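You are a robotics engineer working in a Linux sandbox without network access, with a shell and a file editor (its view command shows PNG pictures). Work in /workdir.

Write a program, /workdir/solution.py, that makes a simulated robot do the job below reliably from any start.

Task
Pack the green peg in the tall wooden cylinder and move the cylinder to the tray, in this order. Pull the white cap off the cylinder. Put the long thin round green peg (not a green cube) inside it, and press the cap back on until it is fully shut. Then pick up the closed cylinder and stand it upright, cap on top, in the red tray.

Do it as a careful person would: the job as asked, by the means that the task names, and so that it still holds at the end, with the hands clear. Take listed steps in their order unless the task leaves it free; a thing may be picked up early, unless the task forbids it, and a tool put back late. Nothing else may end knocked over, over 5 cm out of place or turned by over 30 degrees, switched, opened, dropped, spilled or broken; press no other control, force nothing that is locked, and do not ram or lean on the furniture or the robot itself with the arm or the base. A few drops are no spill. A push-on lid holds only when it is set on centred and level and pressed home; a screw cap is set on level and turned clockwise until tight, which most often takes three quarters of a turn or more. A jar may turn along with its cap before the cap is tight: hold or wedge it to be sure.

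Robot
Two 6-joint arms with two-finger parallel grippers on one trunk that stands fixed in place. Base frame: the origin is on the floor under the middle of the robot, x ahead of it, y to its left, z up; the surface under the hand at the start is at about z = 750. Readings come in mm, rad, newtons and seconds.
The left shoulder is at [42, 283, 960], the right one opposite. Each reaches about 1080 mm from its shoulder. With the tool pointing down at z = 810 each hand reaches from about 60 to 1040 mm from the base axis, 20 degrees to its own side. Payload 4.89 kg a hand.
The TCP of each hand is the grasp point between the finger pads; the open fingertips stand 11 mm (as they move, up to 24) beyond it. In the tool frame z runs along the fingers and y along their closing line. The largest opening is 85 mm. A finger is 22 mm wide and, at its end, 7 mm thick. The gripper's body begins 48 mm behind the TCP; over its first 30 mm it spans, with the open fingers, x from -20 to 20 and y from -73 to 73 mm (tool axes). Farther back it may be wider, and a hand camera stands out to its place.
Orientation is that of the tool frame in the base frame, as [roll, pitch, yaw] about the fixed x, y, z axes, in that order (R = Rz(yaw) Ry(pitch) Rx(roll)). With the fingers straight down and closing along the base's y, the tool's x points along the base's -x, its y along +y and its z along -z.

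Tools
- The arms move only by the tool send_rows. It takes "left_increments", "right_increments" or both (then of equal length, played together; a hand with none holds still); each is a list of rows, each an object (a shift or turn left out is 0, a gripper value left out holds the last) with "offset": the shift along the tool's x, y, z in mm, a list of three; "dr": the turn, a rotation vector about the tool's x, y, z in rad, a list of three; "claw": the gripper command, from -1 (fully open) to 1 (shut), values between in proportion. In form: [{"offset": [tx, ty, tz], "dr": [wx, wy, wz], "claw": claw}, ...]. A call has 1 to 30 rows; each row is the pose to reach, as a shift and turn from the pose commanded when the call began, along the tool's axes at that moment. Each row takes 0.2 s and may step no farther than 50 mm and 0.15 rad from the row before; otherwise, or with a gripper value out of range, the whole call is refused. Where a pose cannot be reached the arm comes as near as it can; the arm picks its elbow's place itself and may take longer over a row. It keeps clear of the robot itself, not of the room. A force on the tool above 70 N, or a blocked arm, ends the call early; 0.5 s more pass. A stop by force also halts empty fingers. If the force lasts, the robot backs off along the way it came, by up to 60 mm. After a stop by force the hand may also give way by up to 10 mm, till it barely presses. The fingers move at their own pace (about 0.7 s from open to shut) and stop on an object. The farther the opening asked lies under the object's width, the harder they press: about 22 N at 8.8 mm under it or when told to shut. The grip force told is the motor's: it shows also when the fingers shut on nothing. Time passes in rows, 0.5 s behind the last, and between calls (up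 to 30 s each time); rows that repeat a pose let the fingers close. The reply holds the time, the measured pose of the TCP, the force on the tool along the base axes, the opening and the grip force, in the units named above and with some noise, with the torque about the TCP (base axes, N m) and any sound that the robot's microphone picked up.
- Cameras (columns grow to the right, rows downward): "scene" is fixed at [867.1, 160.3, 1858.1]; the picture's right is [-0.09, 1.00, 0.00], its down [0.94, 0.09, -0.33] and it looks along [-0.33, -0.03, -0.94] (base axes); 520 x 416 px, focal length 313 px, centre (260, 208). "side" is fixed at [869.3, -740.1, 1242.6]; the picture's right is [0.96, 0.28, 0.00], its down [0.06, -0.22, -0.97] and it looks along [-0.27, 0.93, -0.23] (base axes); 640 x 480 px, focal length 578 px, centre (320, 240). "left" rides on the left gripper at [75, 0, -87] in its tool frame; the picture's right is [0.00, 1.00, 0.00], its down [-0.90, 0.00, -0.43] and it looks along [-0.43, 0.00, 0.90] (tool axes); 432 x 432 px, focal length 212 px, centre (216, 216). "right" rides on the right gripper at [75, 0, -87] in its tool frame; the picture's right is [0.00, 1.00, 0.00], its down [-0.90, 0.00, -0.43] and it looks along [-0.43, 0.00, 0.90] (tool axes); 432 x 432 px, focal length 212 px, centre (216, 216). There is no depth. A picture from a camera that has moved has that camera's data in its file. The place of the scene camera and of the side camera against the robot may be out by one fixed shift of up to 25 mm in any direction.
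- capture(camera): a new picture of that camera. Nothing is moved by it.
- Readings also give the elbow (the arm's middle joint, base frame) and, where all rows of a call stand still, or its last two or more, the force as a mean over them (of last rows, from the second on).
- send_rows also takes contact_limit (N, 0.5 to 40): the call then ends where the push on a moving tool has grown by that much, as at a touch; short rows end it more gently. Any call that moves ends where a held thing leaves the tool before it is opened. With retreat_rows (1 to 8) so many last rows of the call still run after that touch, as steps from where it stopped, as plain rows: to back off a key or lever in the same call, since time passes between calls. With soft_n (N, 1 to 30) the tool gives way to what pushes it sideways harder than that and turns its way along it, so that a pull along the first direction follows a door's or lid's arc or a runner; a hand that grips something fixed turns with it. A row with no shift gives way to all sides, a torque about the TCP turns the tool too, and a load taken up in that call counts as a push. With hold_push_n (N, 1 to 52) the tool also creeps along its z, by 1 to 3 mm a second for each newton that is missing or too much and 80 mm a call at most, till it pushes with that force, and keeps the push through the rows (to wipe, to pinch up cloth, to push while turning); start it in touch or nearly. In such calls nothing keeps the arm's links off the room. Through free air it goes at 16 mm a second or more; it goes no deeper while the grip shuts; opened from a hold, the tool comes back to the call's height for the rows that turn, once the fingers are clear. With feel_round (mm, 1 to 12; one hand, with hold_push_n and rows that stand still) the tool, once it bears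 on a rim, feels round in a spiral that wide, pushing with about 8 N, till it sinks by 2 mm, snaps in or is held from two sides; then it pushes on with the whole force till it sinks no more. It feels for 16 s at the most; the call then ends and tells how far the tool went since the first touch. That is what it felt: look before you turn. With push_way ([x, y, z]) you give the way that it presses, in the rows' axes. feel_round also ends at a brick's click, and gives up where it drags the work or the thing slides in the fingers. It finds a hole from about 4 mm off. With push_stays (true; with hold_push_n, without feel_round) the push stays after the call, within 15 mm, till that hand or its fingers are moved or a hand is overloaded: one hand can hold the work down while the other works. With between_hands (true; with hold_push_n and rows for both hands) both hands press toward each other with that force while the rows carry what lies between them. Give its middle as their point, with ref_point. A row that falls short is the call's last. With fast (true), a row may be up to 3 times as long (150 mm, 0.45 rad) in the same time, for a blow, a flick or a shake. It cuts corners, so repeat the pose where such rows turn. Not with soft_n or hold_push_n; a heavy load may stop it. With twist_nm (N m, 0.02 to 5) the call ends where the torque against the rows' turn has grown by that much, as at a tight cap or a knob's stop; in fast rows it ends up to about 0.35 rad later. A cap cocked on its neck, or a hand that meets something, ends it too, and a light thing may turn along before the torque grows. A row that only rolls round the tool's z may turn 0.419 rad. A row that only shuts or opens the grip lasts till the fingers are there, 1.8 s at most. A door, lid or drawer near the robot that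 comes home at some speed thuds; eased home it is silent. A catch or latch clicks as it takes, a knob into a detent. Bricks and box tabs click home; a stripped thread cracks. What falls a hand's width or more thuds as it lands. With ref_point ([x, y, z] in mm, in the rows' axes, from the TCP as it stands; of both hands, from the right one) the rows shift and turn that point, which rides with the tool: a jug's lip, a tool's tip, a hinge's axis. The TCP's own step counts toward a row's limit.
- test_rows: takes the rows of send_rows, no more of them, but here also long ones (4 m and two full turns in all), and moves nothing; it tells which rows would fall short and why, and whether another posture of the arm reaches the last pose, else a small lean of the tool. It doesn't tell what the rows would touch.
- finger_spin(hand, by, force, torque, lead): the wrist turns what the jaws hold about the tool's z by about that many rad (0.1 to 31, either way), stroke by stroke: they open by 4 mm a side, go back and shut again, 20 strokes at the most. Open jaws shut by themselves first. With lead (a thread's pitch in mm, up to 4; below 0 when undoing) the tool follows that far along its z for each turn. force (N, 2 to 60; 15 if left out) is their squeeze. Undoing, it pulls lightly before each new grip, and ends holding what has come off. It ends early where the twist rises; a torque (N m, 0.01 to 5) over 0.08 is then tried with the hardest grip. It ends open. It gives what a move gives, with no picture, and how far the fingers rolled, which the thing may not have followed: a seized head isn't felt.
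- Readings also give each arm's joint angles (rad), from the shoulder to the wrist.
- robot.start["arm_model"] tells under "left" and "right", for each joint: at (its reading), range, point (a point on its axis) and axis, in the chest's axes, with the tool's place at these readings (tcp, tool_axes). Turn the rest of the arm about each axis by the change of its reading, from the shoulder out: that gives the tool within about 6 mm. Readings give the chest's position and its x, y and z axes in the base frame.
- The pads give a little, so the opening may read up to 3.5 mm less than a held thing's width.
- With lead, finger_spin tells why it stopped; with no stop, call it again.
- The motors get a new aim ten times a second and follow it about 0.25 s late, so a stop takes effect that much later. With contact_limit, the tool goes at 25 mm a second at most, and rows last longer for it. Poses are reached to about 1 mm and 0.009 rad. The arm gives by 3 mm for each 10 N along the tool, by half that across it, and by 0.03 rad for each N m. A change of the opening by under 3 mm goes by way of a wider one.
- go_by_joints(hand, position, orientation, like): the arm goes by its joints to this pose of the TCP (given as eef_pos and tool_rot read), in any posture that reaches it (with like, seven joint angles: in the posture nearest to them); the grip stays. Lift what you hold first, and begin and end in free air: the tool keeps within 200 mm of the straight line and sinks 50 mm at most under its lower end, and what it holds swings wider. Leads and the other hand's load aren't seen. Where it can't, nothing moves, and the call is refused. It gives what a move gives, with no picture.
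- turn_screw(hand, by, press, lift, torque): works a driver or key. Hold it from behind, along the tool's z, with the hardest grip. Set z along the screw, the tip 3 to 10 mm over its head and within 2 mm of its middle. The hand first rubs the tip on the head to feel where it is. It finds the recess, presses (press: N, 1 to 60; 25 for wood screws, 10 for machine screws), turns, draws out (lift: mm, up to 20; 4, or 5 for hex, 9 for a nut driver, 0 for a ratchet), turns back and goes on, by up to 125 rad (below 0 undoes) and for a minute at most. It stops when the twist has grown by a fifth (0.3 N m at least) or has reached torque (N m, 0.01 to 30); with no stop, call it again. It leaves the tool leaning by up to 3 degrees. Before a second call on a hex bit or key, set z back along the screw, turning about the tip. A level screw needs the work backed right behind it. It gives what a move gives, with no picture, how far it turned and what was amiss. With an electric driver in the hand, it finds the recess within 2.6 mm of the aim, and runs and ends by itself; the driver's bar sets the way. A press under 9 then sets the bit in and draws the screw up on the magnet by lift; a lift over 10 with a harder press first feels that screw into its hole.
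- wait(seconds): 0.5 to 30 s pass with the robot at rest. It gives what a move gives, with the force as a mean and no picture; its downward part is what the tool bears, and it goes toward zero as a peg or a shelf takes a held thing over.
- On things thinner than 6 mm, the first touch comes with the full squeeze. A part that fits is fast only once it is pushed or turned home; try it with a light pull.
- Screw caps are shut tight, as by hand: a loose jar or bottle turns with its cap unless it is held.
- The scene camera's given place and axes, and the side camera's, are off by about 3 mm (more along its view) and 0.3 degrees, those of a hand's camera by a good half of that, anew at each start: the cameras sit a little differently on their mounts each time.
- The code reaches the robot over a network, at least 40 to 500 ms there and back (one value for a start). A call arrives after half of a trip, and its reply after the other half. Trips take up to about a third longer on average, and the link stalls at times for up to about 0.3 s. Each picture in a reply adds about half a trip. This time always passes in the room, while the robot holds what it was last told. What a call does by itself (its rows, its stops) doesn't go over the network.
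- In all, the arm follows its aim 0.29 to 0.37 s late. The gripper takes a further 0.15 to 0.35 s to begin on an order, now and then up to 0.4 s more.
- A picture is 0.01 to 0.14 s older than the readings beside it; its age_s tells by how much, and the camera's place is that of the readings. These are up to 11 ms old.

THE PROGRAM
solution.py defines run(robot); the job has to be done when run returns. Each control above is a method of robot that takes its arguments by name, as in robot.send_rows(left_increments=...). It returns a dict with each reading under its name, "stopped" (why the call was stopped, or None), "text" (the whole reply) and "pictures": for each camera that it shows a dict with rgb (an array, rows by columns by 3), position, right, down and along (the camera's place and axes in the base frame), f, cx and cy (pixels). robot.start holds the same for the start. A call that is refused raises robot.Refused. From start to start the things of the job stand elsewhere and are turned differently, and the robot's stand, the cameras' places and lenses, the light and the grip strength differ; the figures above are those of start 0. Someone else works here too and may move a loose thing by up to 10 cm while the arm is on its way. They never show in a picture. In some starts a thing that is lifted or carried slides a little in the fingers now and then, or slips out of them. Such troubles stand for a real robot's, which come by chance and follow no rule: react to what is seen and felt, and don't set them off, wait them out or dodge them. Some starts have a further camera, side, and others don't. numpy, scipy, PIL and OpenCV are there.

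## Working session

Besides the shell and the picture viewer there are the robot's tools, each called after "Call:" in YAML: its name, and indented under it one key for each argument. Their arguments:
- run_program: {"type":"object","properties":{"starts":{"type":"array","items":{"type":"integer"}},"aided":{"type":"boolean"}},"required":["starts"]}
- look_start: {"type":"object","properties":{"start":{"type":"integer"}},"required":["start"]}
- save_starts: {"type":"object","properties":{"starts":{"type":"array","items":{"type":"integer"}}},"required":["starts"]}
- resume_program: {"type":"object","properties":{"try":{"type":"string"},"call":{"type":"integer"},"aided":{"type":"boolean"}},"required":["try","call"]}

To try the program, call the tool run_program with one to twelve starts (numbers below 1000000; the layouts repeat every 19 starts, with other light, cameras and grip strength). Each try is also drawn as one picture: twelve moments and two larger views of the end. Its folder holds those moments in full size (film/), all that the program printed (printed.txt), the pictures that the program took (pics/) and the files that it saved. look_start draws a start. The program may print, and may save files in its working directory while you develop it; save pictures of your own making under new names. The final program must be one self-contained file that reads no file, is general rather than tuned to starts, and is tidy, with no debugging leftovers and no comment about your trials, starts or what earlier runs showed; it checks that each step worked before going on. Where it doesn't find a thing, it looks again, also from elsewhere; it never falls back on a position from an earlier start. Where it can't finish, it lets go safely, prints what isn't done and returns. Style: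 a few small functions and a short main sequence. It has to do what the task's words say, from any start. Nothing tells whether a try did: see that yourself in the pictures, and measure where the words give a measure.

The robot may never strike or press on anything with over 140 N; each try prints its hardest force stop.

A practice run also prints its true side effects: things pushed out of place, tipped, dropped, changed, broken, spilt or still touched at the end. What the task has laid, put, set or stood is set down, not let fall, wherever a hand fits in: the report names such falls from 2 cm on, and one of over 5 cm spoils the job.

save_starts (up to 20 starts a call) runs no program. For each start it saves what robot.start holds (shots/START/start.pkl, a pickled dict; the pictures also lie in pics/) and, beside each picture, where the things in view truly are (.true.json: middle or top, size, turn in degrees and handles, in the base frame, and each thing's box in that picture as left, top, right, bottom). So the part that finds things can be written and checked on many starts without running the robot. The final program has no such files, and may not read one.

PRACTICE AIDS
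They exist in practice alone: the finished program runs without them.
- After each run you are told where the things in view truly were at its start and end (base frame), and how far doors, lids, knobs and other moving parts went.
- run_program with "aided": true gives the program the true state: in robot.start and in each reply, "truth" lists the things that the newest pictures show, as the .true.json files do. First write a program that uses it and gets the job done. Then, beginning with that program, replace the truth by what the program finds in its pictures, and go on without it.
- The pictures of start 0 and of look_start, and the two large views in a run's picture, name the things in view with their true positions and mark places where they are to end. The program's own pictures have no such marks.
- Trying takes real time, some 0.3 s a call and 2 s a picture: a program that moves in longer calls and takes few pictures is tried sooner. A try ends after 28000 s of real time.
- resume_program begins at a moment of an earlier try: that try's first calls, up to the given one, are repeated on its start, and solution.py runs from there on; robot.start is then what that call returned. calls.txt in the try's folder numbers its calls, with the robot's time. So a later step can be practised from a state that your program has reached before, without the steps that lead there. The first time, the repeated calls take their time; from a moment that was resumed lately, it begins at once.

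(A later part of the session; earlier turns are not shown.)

Call:
run_program:
  starts: [1,2,4,5,6,7,8,9,10,13,15,16]
  aided: true

```text
start 1: the program ran to its end; ended at 118 s after 66 calls; force stops 0; side effects: none; picture: runs/004_start1/film.png
truly, at the start (base frame, mm): wooden cylinder middle [1022.0, 94.0, 868.0], turned 133.0 degrees; thin peg middle [574.0, -29.0, 758.0], turned -87.0 degrees; tray red top [660.0, 80.0, 754.0], turned 90.0 degrees
truly, at the end (base frame, mm): wooden cylinder middle [660.0, 82.0, 872.0], turned 127.0 degrees; thin peg middle [663.0, 90.0, 797.0], turned -70.0 degrees; tray red top [661.0, 80.0, 754.0], turned 90.0 degrees; white cylinder cap middle [660.0, 82.0, 981.0], turned 127.0 degrees; bottle cap middle [523.0, 44.0, 778.0], turned -129.0 degrees; hazelnut drink bottle middle [464.0, 93.0, 779.0], turned -129.0 degrees; cube middle [567.0, 56.0, 762.0], turned 96.0 degrees; cube middle [640.0, 253.0, 787.0], turned 148.0 degrees; cube middle [489.0, 192.0, 762.0], turned 148.0 degrees; sorting tray middle [661.0, 80.0, 764.0], turned 90.0 degrees; cube middle [494.0, -20.0, 762.0], turned 141.0 degrees; cube middle [641.0, 251.0, 762.0], turned 103.0 degrees; cube middle [472.0, 243.0, 762.0], turned 147.0 degrees; cube middle [603.0, 270.0, 762.0], turned 132.0 degrees; cube middle [397.0, 57.0, 762.0], turned 130.0 degrees; cube middle [741.0, 167.0, 762.0], turned 115.0 degrees
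9.0, -50.0, 793.0] 0 -79.0
      T tray red [660.0, 80.0, 754.0] None 90.0
      T white cylinder cap [698.0, -57.0, 1057.0] 0 118.0
  88.7 r  [ 696.3  -56.  1019.8] err [ 0.3  2.  -2.2] 0.004 F [ 0.2 -0.  -0.7] w 53.2 36.7 []
  92.2 r cap on [695.8 -56.2 985.3] err [-0.2  1.8  1.3] 0.005 F [-0.9  0.5  2.4] w 53.2 36.6 ["stopped in row 14 (right hand): the force on the tool changed by as much as was asked; the commanded pose now lies on the row's line, as far along as the tool got"]
  94.8 r press [695.7 -56.4 983.9] err [-0.1 -0.2 -1.4] 0.004 F [-2.8 -1.4 19. ] w 53.2 36.7 ['heard: snap']
  97.0 r  [696.4 -56.9 984.2] err [ 0.7 -0.5  0.3] 0.002 F [-0.5 -0.3  0.3] w 85.0 0.1 []
  98.8 r  [ 695.8  -55.5 1052.9] err [  0.1   0.9 -11. ] 0.006 F [-0.3 -0.   0.5] w 85.0 0.0 []
      T wooden cylinder [695.0, -57.0, 868.0] 0 118.0
      T thin peg [699.0, -50.0, 793.0] 0 -79.0
      T tray red [660.0, 80.0, 754.0] None 90.0
      T white cylinder cap [695.0, -57.0, 977.0] 0 118.0
 102.5 r  [ 420.  -350.4 1139.8] err [  0.   -0.4 -10.2] 0.005 F [-0.6 -0.6 -0.2] w 85.0 0.0 []
      T wooden cylinder [695.0, -57.0, 868.0] 0 118.0
      T thin peg [699.0, -49.0, 793.0] 0 -79.0
      T tray red [660.0, 80.0, 754.0] None 90.0
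      T white cylinder cap [695.0, -57.0, 977.0] 0 118.0
 105.0 l lift [693.2 -55.8 980.2] err [ 0.1  1.  -1.7] 0.007 F [ 0.1  0.  -1.4] w 51.4 36.5 []
 107.4 l carry [657.   80.6 978.5] err [-0.1 -0.3 -1.5] 0.006 F [-0.1  0.4 -1.2] w 51.4 36.3 []
      T wooden cylinder [659.0, 80.0, 946.0] 0 127.0
      T thin peg [662.0, 88.0, 871.0] 0 -70.0
      T tray red [660.0, 80.0, 754.0] None 90.0
      T white cylinder cap [660.0, 80.0, 1055.0] 0 127.0
 109.5 l  [656.8  80.4 928.6] err [-0.3 -0.5 -1.4] 0.006 F [ 0.1 -0.2 -1.2] w 51.4 36.0 []
 111.6 l set [657.6  82.4 904.5] err [ 0.5  1.5 19.5] 0.005 F [0.  0.1 0.4] w 51.4 36.7 ["stopped in row 7 (left hand): the force on the tool changed by as much as was asked; the commanded pose now lies on the row's line, as far along as the tool got"]
 113.6 l  [657.6  82.4 904.5] err [0. 0. 0.] 0.003 F [-0.1  0.1 -0. ] w 85.3 0.0 []
 115.3 l  [561.5 112.7 904.1] err [-1.  -0.5 -0.4] 0.002 F [-0.8  0.3  0. ] w 85.3 0.1 []
 117.3 l  [ 563.2  113.2 1055.2] err [ 0.7 -0.   0.7] 0.004 F [ 0.1 -0.2  0.1] w 85.3 0.1 []
      T wooden cylinder [660.0, 82.0, 872.0] 0 127.0
      T thin peg [663.0, 90.0, 797.0] 0 -70.0
      T tray red [661.0, 80.0, 754.0] None 90.0
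      T white cylinder cap [660.0, 82.0, 981.0] 0 127.0

start 2: the program ran to its end; ended at 107 s after 66 calls; force stops 0; side effects: none; picture: runs/004_start2/film.png
truly, at the start (base frame, mm): wooden cylinder middle [739.0, -57.0, 868.0], turned 25.0 degrees; thin peg middle [624.0, -29.0, 758.0], turned -87.0 degrees; tray red top [710.0, 80.0, 754.0], turned 90.0 degrees; white cylinder cap middle [739.0, -57.0, 977.0], turned 25.0 degrees
truly, at the end (base frame, mm): wooden cylinder middle [710.0, 81.0, 872.0], turned 34.0 degrees; thin peg middle [708.0, 79.0, 797.0], turned -95.0 degrees; tray red top [710.0, 80.0, 754.0], turned 90.0 degrees; white cylinder cap middle [710.0, 81.0, 982.0], turned 36.0 degrees; bottle cap middle [573.0, 44.0, 778.0], turned -129.0 degrees; hazelnut drink bottle middle [514.0, 93.0, 779.0], turned -129.0 degrees; cube middle [617.0, 56.0, 762.0], turned 96.0 degrees; cube middle [539.0, 192.0, 762.0], turned 148.0 degrees; cube middle [690.0, 253.0, 787.0], turned 148.0 degrees; sorting tray middle [710.0, 80.0, 764.0], turned 90.0 degrees; cube middle [544.0, -20.0, 762.0], turned 141.0 degrees; cube middle [522.0, 243.0, 762.0], turned 147.0 degrees; cube middle [691.0, 251.0, 762.0], turned 103.0 degrees; cube middle [653.0, 270.0, 762.0], turned 132.0 degrees; cube middle [447.0, 57.0, 762.0], turned 130.0 degrees; cube middle [653.0, -71.0, 762.0], turned 107.0 degrees
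thin peg [745.0, -50.0, 794.0] 13 -103.0
      T tray red [710.0, 80.0, 754.0] None 90.0
      T white cylinder cap [743.0, -57.0, 1056.0] 0 25.0
  80.7 r  [ 746.2  -54.6 1022.1] err [1.2 2.4 0.1] 0.001 F [ 0.2  0.1 -0.4] w 52.5 41.4 []
  82.8 r cap on [ 746.   -54.3 1009.8] err [ 1.   2.7 25.8] 0.001 F [0.4 0.1 1.4] w 52.5 41.1 ["stopped in row 8 (right hand): the force on the tool changed by as much as was asked; the commanded pose now lies on the row's line, as far along as the tool got"]
  85.3 r press [ 745.9  -53.9 1009.1] err [-0.1  0.4 -0.7] 0.022 F [-0.6 -1.5 18.6] w 52.5 41.8 []
  87.9 r  [ 745.7  -54.2 1009.5] err [-0.2 -0.3  0.4] 0.001 F [0.  0.1 0.1] w 85.2 0.1 []
  89.4 r  [ 745.7  -53.6 1077.3] err [ -0.2   0.3 -11.8] 0.021 F [-0.2 -0.1  0.9] w 85.2 0.0 []
      T wooden cylinder [746.0, -56.0, 868.0] 0 25.0
      T thin peg [745.0, -50.0, 794.0] 13 -103.0
      T tray red [710.0, 80.0, 754.0] None 90.0
      T white cylinder cap [742.0, -56.0, 991.0] 19 25.0
  93.1 r  [ 421.9 -350.5 1144.6] err [ 1.9 -0.5 -5.4] 0.025 F [-1.  -0.3  0. ] w 85.2 0.1 []
      T wooden cylinder [746.0, -56.0, 868.0] 0 25.0
      T thin peg [745.0, -50.0, 794.0] 13 -103.0
      T tray red [710.0, 80.0, 754.0] None 90.0
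      T white cylinder cap [742.0, -57.0, 991.0] 19 25.0
  95.2 l lift [743.  -54.3 979. ] err [-0.3  1.7 -1.6] 0.008 F [ 0.1  0.  -1.1] w 50.9 40.9 []
  97.5 l carry [705.8  81.  980.8] err [-1.3  0.1  0.8] 0.007 F [-0.3  0.7 -1.4] w 50.9 41.3 []
      T wooden cylinder [708.0, 80.0, 947.0] 0 34.0
      T thin peg [707.0, 78.0, 872.0] 0 -95.0
      T tray red [710.0, 80.0, 754.0] None 90.0
      T white cylinder cap [709.0, 81.0, 1057.0] 0 36.0
  99.4 l  [707.4  82.1 930.8] err [0.3 1.2 0.8] 0.012 F [ 0.2 -0.  -1.2] w 50.9 41.6 []
 101.5 l set [706.8  81.3 905.4] err [-0.3  0.4 20.4] 0.012 F [-0.5 -0.3  1.2] w 50.9 41.5 ["stopped in row 8 (left hand): the force on the tool changed by as much as was asked; the commanded pose now lies on the row's line, as far along as the tool got"]
 103.4 l  [706.3  82.1 905.6] err [-0.5  0.8  0.2] 0.000 F [-0.3  0.   0.4] w 85.3 0.0 []
 105.2 l  [609.4 111.  903.8] err [-1.7  0.8 -1.6] 0.000 F [-1.3  0.8  0.1] w 85.3 0.0 []
 107.2 l  [ 610.5  112.5 1058.4] err [-0.6  2.3  3. ] 0.000 F [ 0.1 -0.1  0.1] w 85.3 0.0 []
      T wooden cylinder [710.0, 81.0, 872.0] 0 34.0
      T thin peg [708.0, 79.0, 797.0] 0 -95.0
      T tray red [710.0, 80.0, 754.0] None 90.0
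      T white cylinder cap [710.0, 81.0, 982.0] 0 36.0

start 4: the program ran to its end; ended at 110 s after 66 calls; force stops 0; side effects: none; picture: runs/004_start4/film.png
truly, at the start (base frame, mm): wooden cylinder middle [977.0, 176.0, 868.0], turned 162.0 degrees; thin peg middle [574.0, -29.0, 758.0], turned -87.0 degrees; tray red top [660.0, 80.0, 754.0], turned 90.0 degrees
truly, at the end (base frame, mm): wooden cylinder middle [659.0, 82.0, 872.0], turned 151.0 degrees; thin peg middle [660.0, 80.0, 797.0], turned -99.0 degrees; tray red top [660.0, 80.0, 754.0], turned 90.0 degrees; white cylinder cap middle [664.0, 72.0, 994.0], turned 158.0 degrees; bottle cap middle [523.0, 44.0, 778.0], turned -129.0 degrees; hazelnut drink bottle middle [464.0, 93.0, 779.0], turned -129.0 degrees; cube middle [567.0, 56.0, 762.0], turned 96.0 degrees; cube middle [640.0, 253.0, 787.0], turned 148.0 degrees; cube middle [489.0, 192.0, 762.0], turned 148.0 degrees; sorting tray middle [660.0, 80.0, 764.0], turned 90.0 degrees; cube middle [494.0, -20.0, 762.0], turned 141.0 degrees; cube middle [641.0, 251.0, 762.0], turned 103.0 degrees; cube middle [472.0, 243.0, 762.0], turned 147.0 degrees; cube middle [603.0, 270.0, 762.0], turned 132.0 degrees; cube middle [397.0, 57.0, 762.0], turned 130.0 degrees; cube middle [741.0, 167.0, 762.0], turned 115.0 degrees
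0, -58.0, 793.0] 1 -108.0
      T tray red [660.0, 80.0, 754.0] None 90.0
      T white cylinder cap [694.0, -59.0, 1054.0] 0 142.0
  83.6 r  [ 693.8  -58.9 1022.3] err [-2.2 -1.9  0.3] 0.006 F [ 0.2  0.4 -0.4] w 53.1 27.2 []
  85.4 r cap on [ 695.8  -58.6 1013.5] err [-0.2 -1.6 29.5] 0.006 F [-1.1 -0.6  1.2] w 53.1 27.5 ["stopped in row 6 (right hand): the force on the tool changed by as much as was asked; the commanded pose now lies on the row's line, as far along as the tool got"]
  88.0 r press [ 696.7  -58.3 1012. ] err [ 0.9  0.3 -1.5] 0.012 F [-2.1 -2.1 18. ] w 53.6 27.4 []
  90.8 r  [ 696.9  -58.3 1012.4] err [0.2 0.  0.4] 0.000 F [ 0.1  0.  -0.2] w 85.1 0.0 []
  92.5 r  [ 696.1  -58.4 1082.2] err [-0.6 -0.1 -9.8] 0.012 F [-0.3 -0.5  0.4] w 85.1 0.1 []
      T wooden cylinder [695.0, -55.0, 868.0] 1 142.0
      T thin peg [694.0, -58.0, 793.0] 1 -108.0
      T tray red [660.0, 80.0, 754.0] None 90.0
      T white cylinder cap [698.0, -65.0, 991.0] 35 149.0
  96.0 r  [ 418.2 -347.5 1146.2] err [-1.8  2.5 -3.8] 0.015 F [-0.8 -0.5 -0.2] w 85.1 0.0 []
      T wooden cylinder [695.0, -55.0, 868.0] 1 142.0
      T thin peg [694.0, -58.0, 793.0] 1 -108.0
      T tray red [660.0, 80.0, 754.0] None 90.0
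      T white cylinder cap [698.0, -65.0, 991.0] 35 149.0
  98.3 l lift [692.7 -53.7 979.2] err [-0.2  1.6 -2.3] 0.006 F [-0.   0.1 -1.4] w 51.4 27.4 []
 100.6 l carry [659.6  80.3 976.9] err [ 2.5 -0.6 -3.1] 0.009 F [-0.3  0.4 -1.2] w 51.4 27.1 []
      T wooden cylinder [660.0, 80.0, 944.0] 1 151.0
      T thin peg [660.0, 77.0, 869.0] 1 -99.0
      T tray red [660.0, 80.0, 754.0] None 90.0
      T white cylinder cap [664.0, 71.0, 1066.0] 35 157.0
 102.5 l  [658.8  80.9 930. ] err [ 1.7 -0.   0. ] 0.010 F [ 0.   0.1 -1.3] w 51.4 27.3 []
 104.5 l set [659.9  81.9 905.3] err [ 2.8  1.  20.3] 0.011 F [ 0.6 -0.4  0.4] w 51.4 27.3 ["stopped in row 7 (left hand): the force on the tool changed by as much as was asked; the commanded pose now lies on the row's line, as far along as the tool got"]
 106.5 l  [659.5  82.7 905.2] err [-0.4  0.8 -0.1] 0.009 F [-0.  -0.  -0.1] w 84.9 0.0 []
 108.3 l  [563.7 113.7 902.8] err [-1.1  1.  -2.5] 0.009 F [-0.9  0.3  0.1] w 84.9 0.0 []
 110.2 l  [ 563.3  113.7 1054.9] err [-1.5  1.  -0.4] 0.009 F [ 0.1 -0.1 -0.4] w 84.9 0.1 []
      T wooden cylinder [659.0, 82.0, 872.0] 0 151.0
      T thin peg [660.0, 80.0, 797.0] 0 -99.0
      T tray red [660.0, 80.0, 754.0] None 90.0
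      T white cylinder cap [664.0, 72.0, 994.0] 35 158.0

start 5: the program ran to its end; ended at 123 s after 66 calls; force stops 0; side effects: none; picture: runs/004_start5/film.png
truly, at the start (base frame, mm): wooden cylinder middle [921.0, 41.0, 868.0], turned 0.0 degrees; thin peg middle [574.0, -79.0, 758.0], turned -87.0 degrees; tray red top [660.0, 30.0, 754.0], turned 90.0 degrees
truly, at the end (base frame, mm): wooden cylinder middle [660.0, 32.0, 872.0], turned -6.0 degrees; thin peg middle [660.0, 32.0, 797.0], turned -74.0 degrees; tray red top [660.0, 30.0, 754.0], turned 90.0 degrees; white cylinder cap middle [660.0, 32.0, 981.0], turned -4.0 degrees; bottle cap middle [523.0, -6.0, 778.0], turned -129.0 degrees; hazelnut drink bottle middle [464.0, 43.0, 779.0], turned -129.0 degrees; cube middle [567.0, 6.0, 762.0], turned 96.0 degrees; cube middle [640.0, 203.0, 787.0], turned 148.0 degrees; cube middle [489.0, 142.0, 762.0], turned 148.0 degrees; sorting tray middle [660.0, 30.0, 764.0], turned 90.0 degrees; cube middle [641.0, 201.0, 762.0], turned 103.0 degrees; cube middle [472.0, 193.0, 762.0], turned 147.0 degrees; cube middle [603.0, 220.0, 762.0], turned 132.0 degrees; cube middle [494.0, -70.0, 762.0], turned 141.0 degrees; cube middle [397.0, 7.0, 762.0], turned 130.0 degrees; cube middle [741.0, 117.0, 762.0], turned 115.0 degrees
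107.0, 793.0] 0 -82.0
      T tray red [660.0, 30.0, 754.0] None 90.0
      T white cylinder cap [694.0, -111.0, 1057.0] 0 -14.0
  92.9 r  [ 696.  -109.4 1022. ] err [ 1.  -1.4  0. ] 0.003 F [ 0.6  0.1 -0.5] w 53.2 19.6 []
  95.0 r cap on [ 696.1 -108.5 1009.8] err [ 1.1 -0.5 25.8] 0.003 F [ 1.2 -0.2  0.4] w 53.2 19.2 ["stopped in row 7 (right hand): the force on the tool changed by as much as was asked; the commanded pose now lies on the row's line, as far along as the tool got"]
  97.7 r press [ 696.2 -107.1  983.3] err [  0.1   1.4 -26.5] 0.005 F [-0.6  1.6  7.6] w 53.2 19.8 ['heard: snap']
 100.7 r  [ 696.1 -106.8  983.4] err [-0.1  0.3  0.1] 0.000 F [0.1 0.1 0.1] w 85.4 0.1 []
 102.4 r  [ 696.2 -109.1 1057.8] err [ 0.  -2.  -5.5] 0.013 F [-0.5 -0.5  0.7] w 85.4 0.1 []
      T wooden cylinder [695.0, -107.0, 868.0] 0 -14.0
      T thin peg [696.0, -107.0, 793.0] 0 -82.0
      T tray red [660.0, 30.0, 754.0] None 90.0
      T white cylinder cap [695.0, -107.0, 977.0] 0 -12.0
 106.1 r  [ 421.1 -350.9 1145.4] err [ 1.1 -0.9 -4.6] 0.011 F [-0.9 -0.5  0.3] w 85.4 0.0 []
      T wooden cylinder [695.0, -107.0, 868.0] 0 -14.0
      T thin peg [695.0, -107.0, 793.0] 0 -82.0
      T tray red [660.0, 30.0, 754.0] None 90.0
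      T white cylinder cap [695.0, -107.0, 977.0] 0 -12.0
 108.9 l lift [ 693.8 -104.8  979.2] err [0.9 1.5 0.4] 0.009 F [ 0.2  0.1 -1.4] w 51.7 20.3 []
 111.4 l carry [658.3  31.5 981.6] err [1.1 0.4 1.6] 0.010 F [-0.3  0.2 -1.3] w 51.7 20.0 []
      T wooden cylinder [660.0, 31.0, 950.0] 1 -6.0
      T thin peg [660.0, 32.0, 875.0] 1 -74.0
      T tray red [660.0, 30.0, 754.0] None 90.0
      T white cylinder cap [661.0, 30.0, 1059.0] 1 -4.0
 113.8 l  [658.6  31.7 931.3] err [1.4 0.6 1.3] 0.010 F [ 0.1  0.1 -1.2] w 51.7 19.4 []
 116.1 l set [658.7  31.5 903.6] err [ 1.5  0.4 18.6] 0.006 F [-0.5  0.9  0.5] w 51.7 19.8 ["stopped in row 8 (left hand): the force on the tool changed by as much as was asked; the commanded pose now lies on the row's line, as far along as the tool got"]
 118.2 l  [658.6  31.5 903.6] err [-0.1  0.   0. ] 0.002 F [0.1 0.  0.2] w 84.9 0.0 []
 120.1 l  [564.4  70.8 903.1] err [-1.5  2.  -0.5] 0.008 F [-0.8  0.3  0.1] w 84.9 0.0 []
 122.2 l  [ 565.7   69.3 1053.8] err [-0.2  0.5  0.2] 0.008 F [ 0.4  0.1 -0.1] w 84.9 0.1 []
      T wooden cylinder [660.0, 32.0, 872.0] 0 -6.0
      T thin peg [660.0, 32.0, 797.0] 0 -74.0
      T tray red [660.0, 30.0, 754.0] None 90.0
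      T white cylinder cap [660.0, 32.0, 981.0] 0 -4.0

start 6: the program ran to its end; ended at 109 s after 66 calls; force stops 0; side effects: none; picture: runs/004_start6/film.png
truly, at the start (base frame, mm): wooden cylinder middle [847.0, 117.0, 868.0], turned 80.0 degrees; thin peg middle [524.0, -29.0, 758.0], turned -87.0 degrees; tray red top [610.0, 80.0, 754.0], turned 90.0 degrees
truly, at the end (base frame, mm): wooden cylinder middle [611.0, 80.0, 872.0], turned 72.0 degrees; thin peg middle [624.0, 77.0, 797.0], turned -103.0 degrees; tray red top [611.0, 80.0, 754.0], turned 90.0 degrees; white cylinder cap middle [610.0, 80.0, 982.0], turned 71.0 degrees; bottle cap middle [473.0, 44.0, 778.0], turned -129.0 degrees; hazelnut drink bottle middle [414.0, 93.0, 779.0], turned -129.0 degrees; cube middle [517.0, 56.0, 762.0], turned 96.0 degrees; cube middle [590.0, 253.0, 787.0], turned 148.0 degrees; cube middle [439.0, 192.0, 762.0], turned 148.0 degrees; sorting tray middle [611.0, 80.0, 764.0], turned 90.0 degrees; cube middle [444.0, -20.0, 762.0], turned 141.0 degrees; cube middle [591.0, 251.0, 762.0], turned 103.0 degrees; cube middle [422.0, 243.0, 762.0], turned 147.0 degrees; cube middle [553.0, 270.0, 762.0], turned 132.0 degrees; cube middle [347.0, 57.0, 762.0], turned 130.0 degrees; cube middle [691.0, 167.0, 762.0], turned 115.0 degrees
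 T thin peg [659.0, -61.0, 793.0] 0 -112.0
      T tray red [610.0, 80.0, 754.0] None 90.0
      T white cylinder cap [649.0, -57.0, 1060.0] 0 63.0
  82.4 r  [ 647.5  -53.9 1019.5] err [ 1.5  3.1 -2.5] 0.004 F [ 0.3  0.  -0.4] w 53.1 34.5 []
  84.3 r cap on [ 646.6  -56.6 1007.8] err [ 0.6  0.4 23.8] 0.002 F [ 1.3 -0.6  1.3] w 53.1 34.7 ["stopped in row 7 (right hand): the force on the tool changed by as much as was asked; the commanded pose now lies on the row's line, as far along as the tool got"]
  86.9 r press [645.6 -57.1 986.9] err [ -1.   -0.5 -20.9] 0.009 F [-1.5 -0.7  9.3] w 53.1 34.4 []
  90.1 r  [644.6 -57.5 987.5] err [-1.  -0.4  0.6] 0.005 F [-0.2 -0.3  0.3] w 85.3 0.1 []
  91.8 r  [ 647.   -56.8 1062.1] err [ 1.4  0.3 -4.8] 0.009 F [-0.4 -0.2  0.2] w 85.3 0.1 []
      T wooden cylinder [646.0, -57.0, 868.0] 0 63.0
      T thin peg [659.0, -61.0, 793.0] 0 -112.0
      T tray red [610.0, 80.0, 754.0] None 90.0
      T white cylinder cap [646.0, -57.0, 978.0] 0 62.0
  95.1 r  [ 421.2 -349.3 1145.4] err [ 1.2  0.7 -4.6] 0.013 F [-0.8 -1.   0.1] w 85.3 0.1 []
      T wooden cylinder [646.0, -56.0, 868.0] 0 63.0
      T thin peg [659.0, -61.0, 793.0] 0 -112.0
      T tray red [610.0, 80.0, 754.0] None 90.0
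      T white cylinder cap [646.0, -57.0, 978.0] 0 62.0
  97.2 l lift [643.4 -54.2 980.7] err [ 0.7  0.8 -0.1] 0.006 F [-0.   0.1 -1.5] w 51.9 33.7 []
  99.5 l carry [604.1  82.  978.7] err [-3.1  1.  -1.3] 0.007 F [-0.3  0.5 -1.3] w 51.9 34.2 []
      T wooden cylinder [607.0, 81.0, 946.0] 0 72.0
      T thin peg [620.0, 78.0, 871.0] 0 -103.0
      T tray red [610.0, 80.0, 754.0] None 90.0
      T white cylinder cap [608.0, 80.0, 1056.0] 0 71.0
 101.4 l  [607.4  81.2 929.3] err [ 0.2  0.2 -0.7] 0.007 F [ 0.   0.2 -1.4] w 51.9 33.7 []
 103.4 l set [607.6  81.3 904.2] err [ 0.4  0.3 19.2] 0.006 F [ 0.1 -0.5  0.8] w 51.9 33.8 ["stopped in row 7 (left hand): the force on the tool changed by as much as was asked; the commanded pose now lies on the row's line, as far along as the tool got"]
 105.3 l  [607.6  81.3 904.2] err [0. 0. 0.] 0.002 F [ 0.2 -0.   0.3] w 84.9 0.1 []
 107.1 l  [511.8 112.7 906.4] err [-1.5 -1.9  2.2] 0.003 F [-1.   0.5 -0. ] w 84.9 0.1 []
 109.0 l  [ 515.6  114.6 1053.8] err [ 2.3 -0.  -0.4] 0.002 F [ 0.1 -0.2 -0.1] w 84.9 0.1 []
      T wooden cylinder [611.0, 80.0, 872.0] 0 72.0
      T thin peg [624.0, 77.0, 797.0] 0 -103.0
      T tray red [611.0, 80.0, 754.0] None 90.0
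      T white cylinder cap [610.0, 80.0, 982.0] 0 71.0

start 7: the program ran to its end; ended at 138 s after 66 calls; force stops 0; side effects: none; picture: runs/004_start7/film.png
truly, at the start (base frame, mm): wooden cylinder middle [1010.0, 132.0, 868.0], turned -171.0 degrees; thin peg middle [574.0, 21.0, 758.0], turned -87.0 degrees; tray red top [660.0, 130.0, 754.0], turned 90.0 degrees; cube middle [472.0, 293.0, 762.0], turned 147.0 degrees
truly, at the end (base frame, mm): wooden cylinder middle [659.0, 130.0, 872.0], turned -176.0 degrees; thin peg middle [658.0, 128.0, 797.0], turned -86.0 degrees; tray red top [660.0, 130.0, 754.0], turned 90.0 degrees; white cylinder cap middle [660.0, 136.0, 995.0], turned -175.0 degrees; bottle cap middle [523.0, 94.0, 778.0], turned -129.0 degrees; hazelnut drink bottle middle [464.0, 143.0, 779.0], turned -129.0 degrees; cube middle [567.0, 106.0, 762.0], turned 96.0 degrees; cube middle [489.0, 242.0, 762.0], turned 148.0 degrees; sorting tray middle [660.0, 130.0, 764.0], turned 90.0 degrees; cube middle [640.0, 303.0, 787.0], turned 148.0 degrees; cube middle [494.0, 30.0, 762.0], turned 141.0 degrees; cube middle [472.0, 293.0, 762.0], turned 147.0 degrees; cube middle [397.0, 107.0, 762.0], turned 130.0 degrees; cube middle [641.0, 301.0, 762.0], turned 103.0 degrees; cube middle [603.0, 320.0, 762.0], turned 132.0 degrees; cube middle [603.0, -21.0, 762.0], turned 107.0 degrees
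 12 -100.0
      T tray red [660.0, 130.0, 754.0] None 90.0
      T white cylinder cap [697.0, -8.0, 1055.0] 1 175.0
 105.2 r  [ 695.3   -7.  1020.4] err [-1.7  0.  -1.6] 0.003 F [ 0.1  0.2 -1.1] w 52.9 38.5 []
 107.4 r cap on [ 696.4   -6.5 1009.7] err [-0.6  0.5 25.7] 0.003 F [-0.1  0.7  1.5] w 52.9 38.0 ["stopped in row 7 (right hand): the force on the tool changed by as much as was asked; the commanded pose now lies on the row's line, as far along as the tool got"]
 110.3 r press [ 697.    -5.8 1008.6] err [ 0.6  0.7 -1.1] 0.013 F [-1.2  0.1 18.7] w 52.9 39.2 []
 113.4 r  [ 696.7   -5.9 1009.1] err [-0.3 -0.1  0.5] 0.001 F [ 0.1 -0.1  0. ] w 84.9 0.0 []
 115.2 r  [ 696.1   -7.1 1077.5] err [ -0.9  -1.3 -11.1] 0.013 F [-0.3 -0.2  0.3] w 84.9 0.0 []
      T wooden cylinder [697.0, -8.0, 868.0] 1 175.0
      T thin peg [703.0, -11.0, 794.0] 12 -100.0
      T tray red [660.0, 130.0, 754.0] None 90.0
      T white cylinder cap [699.0, -3.0, 992.0] 24 175.0
 119.8 r  [ 423.  -350.1 1138.4] err [  3.   -0.1 -11.6] 0.017 F [-0.5 -0.5  0.2] w 84.9 0.0 []
      T wooden cylinder [697.0, -8.0, 868.0] 1 175.0
      T thin peg [703.0, -11.0, 794.0] 12 -100.0
      T tray red [660.0, 130.0, 754.0] None 90.0
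      T white cylinder cap [699.0, -3.0, 992.0] 24 175.0
 122.8 l lift [692.7  -6.9 982.5] err [-1.  -1.3  1.4] 0.007 F [ 0.   0.  -1.4] w 51.7 38.6 []
 125.4 l carry [653.6 129.7 981. ] err [-3.5 -1.   1. ] 0.006 F [-0.3  0.  -1.4] w 51.7 38.7 []
      T wooden cylinder [659.0, 128.0, 948.0] 0 -176.0
      T thin peg [657.0, 128.0, 873.0] 0 -86.0
      T tray red [660.0, 130.0, 754.0] None 90.0
      T white cylinder cap [661.0, 134.0, 1072.0] 25 -175.0
 128.1 l  [654.8 131.6 930.6] err [-2.3  0.9  0.6] 0.007 F [ 0.1 -0.2 -1.4] w 51.7 38.6 []
 130.6 l set [655.  130.  904.9] err [-2.1 -0.7 19.9] 0.005 F [0.5 0.2 1. ] w 51.7 38.4 ["stopped in row 7 (left hand): the force on the tool changed by as much as was asked; the commanded pose now lies on the row's line, as far along as the tool got"]
 132.9 l  [654.9 130.  905. ] err [-0.1  0.   0.1] 0.008 F [0.4 0.1 0. ] w 85.2 0.0 []
 135.0 l  [557.5 154.1 904.8] err [-0.5 -0.2 -0.1] 0.008 F [-0.9  0.4  0.3] w 85.2 0.0 []
 137.2 l  [ 556.1  153.2 1056.9] err [-1.9 -1.1  2. ] 0.008 F [ 0.1  0.2 -0.3] w 85.2 0.0 []
      T wooden cylinder [659.0, 130.0, 872.0] 0 -176.0
      T thin peg [658.0, 128.0, 797.0] 0 -86.0
      T tray red [660.0, 130.0, 754.0] None 90.0
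      T white cylinder cap [660.0, 136.0, 995.0] 25 -175.0

start 8: the program ran to its end; ended at 124 s after 66 calls; force stops 0; side effects: none; picture: runs/004_start8/film.png
truly, at the start (base frame, mm): wooden cylinder middle [915.0, 72.0, 868.0], turned 161.0 degrees; thin peg middle [624.0, -29.0, 758.0], turned -87.0 degrees; tray red top [710.0, 80.0, 754.0], turned 90.0 degrees
truly, at the end (base frame, mm): wooden cylinder middle [708.0, 79.0, 872.0], turned 163.0 degrees; thin peg middle [709.0, 80.0, 797.0], turned -77.0 degrees; tray red top [709.0, 81.0, 754.0], turned 90.0 degrees; white cylinder cap middle [708.0, 79.0, 981.0], turned 163.0 degrees; bottle cap middle [573.0, 44.0, 778.0], turned -129.0 degrees; hazelnut drink bottle middle [514.0, 93.0, 779.0], turned -129.0 degrees; cube middle [617.0, 56.0, 762.0], turned 96.0 degrees; cube middle [690.0, 253.0, 787.0], turned 148.0 degrees; cube middle [539.0, 192.0, 762.0], turned 148.0 degrees; sorting tray middle [709.0, 81.0, 764.0], turned 90.0 degrees; cube middle [544.0, -20.0, 762.0], turned 141.0 degrees; cube middle [691.0, 251.0, 762.0], turned 103.0 degrees; cube middle [522.0, 243.0, 762.0], turned 147.0 degrees; cube middle [653.0, 270.0, 762.0], turned 132.0 degrees; cube middle [447.0, 57.0, 762.0], turned 130.0 degrees; cube middle [653.0, -71.0, 762.0], turned 107.0 degrees
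-57.0, 793.0] 0 -90.0
      T tray red [710.0, 80.0, 754.0] None 90.0
      T white cylinder cap [746.0, -58.0, 1055.0] 0 150.0
  94.8 r  [ 748.   -58.  1021.2] err [ 2.  -1.  -0.8] 0.009 F [ 0.1 -0.1 -0.8] w 52.9 33.3 []
  96.8 r cap on [ 747.3  -58.8 1011.1] err [ 1.3 -1.8 27.1] 0.009 F [ 0.3 -0.1  1.2] w 52.9 33.3 ["stopped in row 7 (right hand): the force on the tool changed by as much as was asked; the commanded pose now lies on the row's line, as far along as the tool got"]
  99.6 r press [746.5 -57.8 988. ] err [ -0.8   1.  -23.1] 0.008 F [-1.4  0.   9.7] w 52.9 33.2 ['heard: snap']
 102.6 r  [746.2 -57.9 988.1] err [-0.3 -0.1  0.1] 0.000 F [-0.5 -0.3  0.2] w 84.6 0.1 []
 104.4 r  [ 747.5  -58.1 1057. ] err [  1.   -0.3 -11. ] 0.009 F [-0.3 -0.5  0.6] w 84.6 0.1 []
      T wooden cylinder [745.0, -58.0, 868.0] 0 150.0
      T thin peg [746.0, -57.0, 793.0] 0 -90.0
      T tray red [710.0, 80.0, 754.0] None 90.0
      T white cylinder cap [746.0, -58.0, 977.0] 0 150.0
 108.5 r  [ 422.3 -349.3 1141. ] err [ 2.3  0.7 -9. ] 0.008 F [-0.7 -0.5 -0. ] w 84.6 0.0 []
      T wooden cylinder [745.0, -57.0, 868.0] 0 150.0
      T thin peg [746.0, -57.0, 793.0] 0 -90.0
      T tray red [710.0, 80.0, 754.0] None 90.0
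      T white cylinder cap [746.0, -58.0, 977.0] 0 150.0
 111.1 l lift [742.3 -56.5 980.2] err [-1.  -0.5 -0.1] 0.004 F [ 0.1  0.  -1. ] w 50.6 33.4 []
 113.7 l carry [707.6  81.2 979.1] err [ 0.5  0.3 -0.9] 0.007 F [-0.4  0.5 -1.1] w 50.6 33.2 []
      T wooden cylinder [711.0, 79.0, 911.0] 1 163.0
      T thin peg [711.0, 79.0, 836.0] 1 -77.0
      T tray red [710.0, 80.0, 754.0] None 90.0
      T white cylinder cap [712.0, 80.0, 1019.0] 1 163.0
 116.0 l  [705.5  80.8 939.8] err [-1.6 -0.1  9.8] 0.015 F [-1.  -0.7 19.2] w 50.6 33.0 []
 117.3 l set [705.7  80.9 940. ] err [-1.4  0.  55. ] 0.016 F [ 0.6 -1.2  1.8] w 50.6 33.5 ["stopped in row 2 (left hand): the force on the tool changed by as much as was asked; the commanded pose now lies on the row's line, as far along as the tool got"]
 119.5 l  [706.8  81.1 939. ] err [ 1.1  0.2 -1. ] 0.015 F [ 0.3 -0.2  0.3] w 84.8 0.1 []
 121.4 l  [610.5 110.4 940.9] err [0.5 0.5 0.9] 0.015 F [-1.   0.4  0.2] w 84.8 0.1 []
 123.6 l  [ 612.9  110.4 1091.3] err [2.9 0.5 1.3] 0.015 F [ 0.1 -0.1  0.3] w 84.8 0.1 []
      T wooden cylinder [708.0, 79.0, 872.0] 0 163.0
      T thin peg [709.0, 80.0, 797.0] 0 -77.0
      T tray red [709.0, 81.0, 754.0] None 90.0
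      T white cylinder cap [708.0, 79.0, 981.0] 0 163.0

start 9: the program ran to its end; ended at 113 s after 66 calls; force stops 0; side effects: none; picture: runs/004_start9/film.png
truly, at the start (base frame, mm): wooden cylinder middle [968.0, 128.0, 868.0], turned 172.0 degrees; thin peg middle [574.0, -79.0, 758.0], turned -87.0 degrees; tray red top [660.0, 30.0, 754.0], turned 90.0 degrees
truly, at the end (base frame, mm): wooden cylinder middle [662.0, 29.0, 872.0], turned 158.0 degrees; thin peg middle [671.0, 23.0, 797.0], turned -103.0 degrees; tray red top [660.0, 30.0, 754.0], turned 90.0 degrees; white cylinder cap middle [662.0, 29.0, 981.0], turned 158.0 degrees; bottle cap middle [523.0, -6.0, 778.0], turned -129.0 degrees; hazelnut drink bottle middle [464.0, 43.0, 779.0], turned -129.0 degrees; cube middle [567.0, 6.0, 762.0], turned 96.0 degrees; cube middle [640.0, 203.0, 787.0], turned 148.0 degrees; cube middle [489.0, 142.0, 762.0], turned 148.0 degrees; sorting tray middle [660.0, 30.0, 764.0], turned 90.0 degrees; cube middle [641.0, 201.0, 762.0], turned 103.0 degrees; cube middle [494.0, -70.0, 762.0], turned 141.0 degrees; cube middle [603.0, 220.0, 762.0], turned 132.0 degrees; cube middle [472.0, 193.0, 762.0], turned 147.0 degrees; cube middle [397.0, 7.0, 762.0], turned 130.0 degrees; cube middle [741.0, 117.0, 762.0], turned 115.0 degrees
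] 0 -110.0
      T tray red [660.0, 30.0, 754.0] None 90.0
      T white cylinder cap [695.0, -107.0, 1055.0] 0 151.0
  85.8 r  [ 699.  -106.8 1022.3] err [1.  1.2 0.3] 0.005 F [ 0.2 -0.2 -0.5] w 52.5 26.7 []
  87.8 r cap on [ 700.4 -107.4 1011.6] err [ 2.4  0.6 27.6] 0.009 F [-0.5 -0.4  0.5] w 52.5 26.7 ["stopped in row 7 (right hand): the force on the tool changed by as much as was asked; the commanded pose now lies on the row's line, as far along as the tool got"]
  90.4 r press [ 700.4 -106.5  988.8] err [  0.    0.9 -22.8] 0.003 F [1.  1.4 9.8] w 52.5 26.7 ['heard: snap']
  93.2 r  [ 701.1 -106.3  989. ] err [0.7 0.2 0.2] 0.007 F [ 0.5  0.1 -0.1] w 85.1 0.0 []
  94.8 r  [ 700.3 -105.7 1057.6] err [ -0.1   0.8 -11.2] 0.007 F [-0.4 -0.   0.7] w 85.1 0.0 []
      T wooden cylinder [698.0, -107.0, 868.0] 0 151.0
      T thin peg [707.0, -114.0, 793.0] 0 -110.0
      T tray red [660.0, 30.0, 754.0] None 90.0
      T white cylinder cap [698.0, -108.0, 977.0] 0 151.0
  98.2 r  [ 418.5 -348.4 1138.7] err [ -1.5   1.6 -11.3] 0.005 F [-0.5 -0.7 -0.1] w 85.1 0.1 []
      T wooden cylinder [698.0, -107.0, 868.0] 0 151.0
      T thin peg [707.0, -114.0, 793.0] 0 -110.0
      T tray red [660.0, 30.0, 754.0] None 90.0
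      T white cylinder cap [698.0, -108.0, 977.0] 0 151.0
 100.3 l lift [ 693.5 -104.6  978.4] err [ 0.2  0.2 -0.1] 0.005 F [-0.1 -0.1 -1.2] w 50.9 26.8 []
 102.7 l carry [659.2  32.  980.7] err [2.  0.9 0.7] 0.004 F [-0.3  0.8 -1.6] w 50.1 25.9 []
      T wooden cylinder [663.0, 31.0, 944.0] 1 158.0
      T thin peg [673.0, 24.0, 869.0] 1 -103.0
      T tray red [660.0, 30.0, 754.0] None 90.0
      T white cylinder cap [662.0, 31.0, 1053.0] 1 158.0
 104.7 l  [659.5  31.2 928.9] err [ 2.3  0.1 -1.1] 0.004 F [ 0.1 -0.1 -1.5] w 50.1 26.1 []
 106.5 l set [658.5  30.9 908.6] err [ 1.3 -0.2 23.6] 0.003 F [ 1.1 -0.4  0.8] w 50.1 25.9 ["stopped in row 6 (left hand): the force on the tool changed by as much as was asked; the commanded pose now lies on the row's line, as far along as the tool got"]
 108.5 l  [658.5  30.9 908.7] err [0.  0.  0.1] 0.008 F [ 0.1  0.2 -0.1] w 84.8 0.0 []
 110.3 l  [564.4  69.3 908.8] err [-1.4  1.   0.2] 0.008 F [-0.9  0.6 -0.2] w 84.8 0.0 []
 112.4 l  [ 566.3   68.3 1059.4] err [ 0.5 -0.   0.8] 0.008 F [0.3 0.  0.1] w 84.8 0.0 []
      T wooden cylinder [662.0, 29.0, 872.0] 0 158.0
      T thin peg [671.0, 23.0, 797.0] 0 -103.0
      T tray red [660.0, 30.0, 754.0] None 90.0
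      T white cylinder cap [662.0, 29.0, 981.0] 0 158.0

start 10: the program ran to its end; ended at 123 s after 66 calls; force stops 0; side effects: none; picture: runs/004_start10/film.png
truly, at the start (base frame, mm): wooden cylinder middle [907.0, 101.0, 868.0], turned 88.0 degrees; thin peg middle [524.0, -29.0, 758.0], turned -87.0 degrees; tray red top [610.0, 80.0, 754.0], turned 90.0 degrees
truly, at the end (base frame, mm): wooden cylinder middle [610.0, 81.0, 872.0], turned 82.0 degrees; thin peg middle [613.0, 81.0, 797.0], turned -91.0 degrees; tray red top [610.0, 80.0, 754.0], turned 90.0 degrees; white cylinder cap middle [610.0, 81.0, 981.0], turned 82.0 degrees; bottle cap middle [473.0, 44.0, 778.0], turned -129.0 degrees; hazelnut drink bottle middle [414.0, 93.0, 779.0], turned -129.0 degrees; cube middle [517.0, 56.0, 762.0], turned 96.0 degrees; cube middle [590.0, 253.0, 787.0], turned 148.0 degrees; cube middle [439.0, 192.0, 762.0], turned 148.0 degrees; sorting tray middle [610.0, 80.0, 764.0], turned 90.0 degrees; cube middle [444.0, -20.0, 762.0], turned 141.0 degrees; cube middle [591.0, 251.0, 762.0], turned 103.0 degrees; cube middle [422.0, 243.0, 762.0], turned 147.0 degrees; cube middle [553.0, 270.0, 762.0], turned 132.0 degrees; cube middle [347.0, 57.0, 762.0], turned 130.0 degrees; cube middle [691.0, 167.0, 762.0], turned 115.0 degrees
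eg [649.0, -58.0, 793.0] 0 -100.0
      T tray red [610.0, 80.0, 754.0] None 90.0
      T white cylinder cap [645.0, -58.0, 1058.0] 0 73.0
  93.0 r  [ 642.7  -57.8 1019.3] err [-3.3  0.2 -2.7] 0.004 F [ 0.2  0.  -0.4] w 52.2 27.1 []
  96.6 r cap on [643.4 -58.  984.9] err [-2.6  0.   0.9] 0.005 F [1.7 0.3 0.3] w 52.2 27.6 ["stopped in row 14 (right hand): the force on the tool changed by as much as was asked; the commanded pose now lies on the row's line, as far along as the tool got"]
  99.3 r press [643.8 -58.  983.3] err [ 0.4  0.  -1.6] 0.008 F [-0.4 -1.4 18.5] w 52.2 27.7 ['heard: snap']
 101.7 r  [643.8 -58.1 983.4] err [ 0.  -0.1  0.1] 0.001 F [ 0.1 -0.1  0.1] w 85.2 0.0 []
 103.4 r  [ 642.8  -56.1 1052.2] err [ -1.    1.9 -11.1] 0.001 F [-0.4  0.   0.5] w 85.2 0.0 []
      T wooden cylinder [645.0, -58.0, 868.0] 0 73.0
      T thin peg [648.0, -58.0, 793.0] 0 -100.0
      T tray red [610.0, 80.0, 754.0] None 90.0
      T white cylinder cap [645.0, -58.0, 977.0] 0 73.0
 107.1 r  [ 424.3 -350.5 1141.4] err [ 4.3 -0.5 -8.6] 0.005 F [-0.7 -0.8 -0.3] w 85.2 0.0 []
      T wooden cylinder [645.0, -58.0, 868.0] 0 73.0
      T thin peg [648.0, -58.0, 793.0] 0 -100.0
      T tray red [610.0, 80.0, 754.0] None 90.0
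      T white cylinder cap [645.0, -58.0, 977.0] 0 73.0
 109.7 l lift [643.3 -56.5 980.2] err [ 0.2 -0.4  0.4] 0.009 F [-0.2  0.2 -1.2] w 50.3 27.1 []
 112.2 l carry [607.7  80.6 982. ] err [ 0.5 -0.4  2. ] 0.006 F [-0.3  0.6 -1.4] w 50.3 27.6 []
      T wooden cylinder [611.0, 79.0, 950.0] 0 82.0
      T thin peg [614.0, 80.0, 875.0] 0 -91.0
      T tray red [610.0, 80.0, 754.0] None 90.0
      T white cylinder cap [611.0, 79.0, 1058.0] 0 82.0
 114.5 l  [607.1  80.6 930.8] err [-0.1 -0.4  0.8] 0.006 F [ 0.2 -0.2 -1.4] w 50.3 27.2 []
 116.8 l set [606.7  81.4 904.2] err [-0.5  0.4 19.2] 0.006 F [ 0.4 -0.5  1.5] w 50.3 26.7 ["stopped in row 8 (left hand): the force on the tool changed by as much as was asked; the commanded pose now lies on the row's line, as far along as the tool got"]
 119.0 l  [606.7  81.4 904.3] err [0.  0.  0.1] 0.002 F [-0.  -0.   0.1] w 85.0 0.0 []
 120.9 l  [513.  114.6 904.2] err [ 0.6 -0.1  0. ] 0.008 F [-0.8  0.5  0.2] w 85.0 0.1 []
 123.0 l  [ 514.4  114.9 1053.9] err [ 2.   0.2 -0.3] 0.008 F [-0.   0.1  0.1] w 85.0 0.0 []
      T wooden cylinder [610.0, 81.0, 872.0] 0 82.0
      T thin peg [613.0, 81.0, 797.0] 0 -91.0
      T tray red [610.0, 80.0, 754.0] None 90.0
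      T white cylinder cap [610.0, 81.0, 981.0] 0 82.0

start 13: the program ran to its end; ended at 132 s after 66 calls; force stops 0; side effects: none; picture: runs/004_start13/film.png
truly, at the start (base frame, mm): wooden cylinder middle [999.0, 64.0, 868.0], turned -65.0 degrees; thin peg middle [574.0, -79.0, 758.0], turned -87.0 degrees; tray red top [660.0, 30.0, 754.0], turned 90.0 degrees
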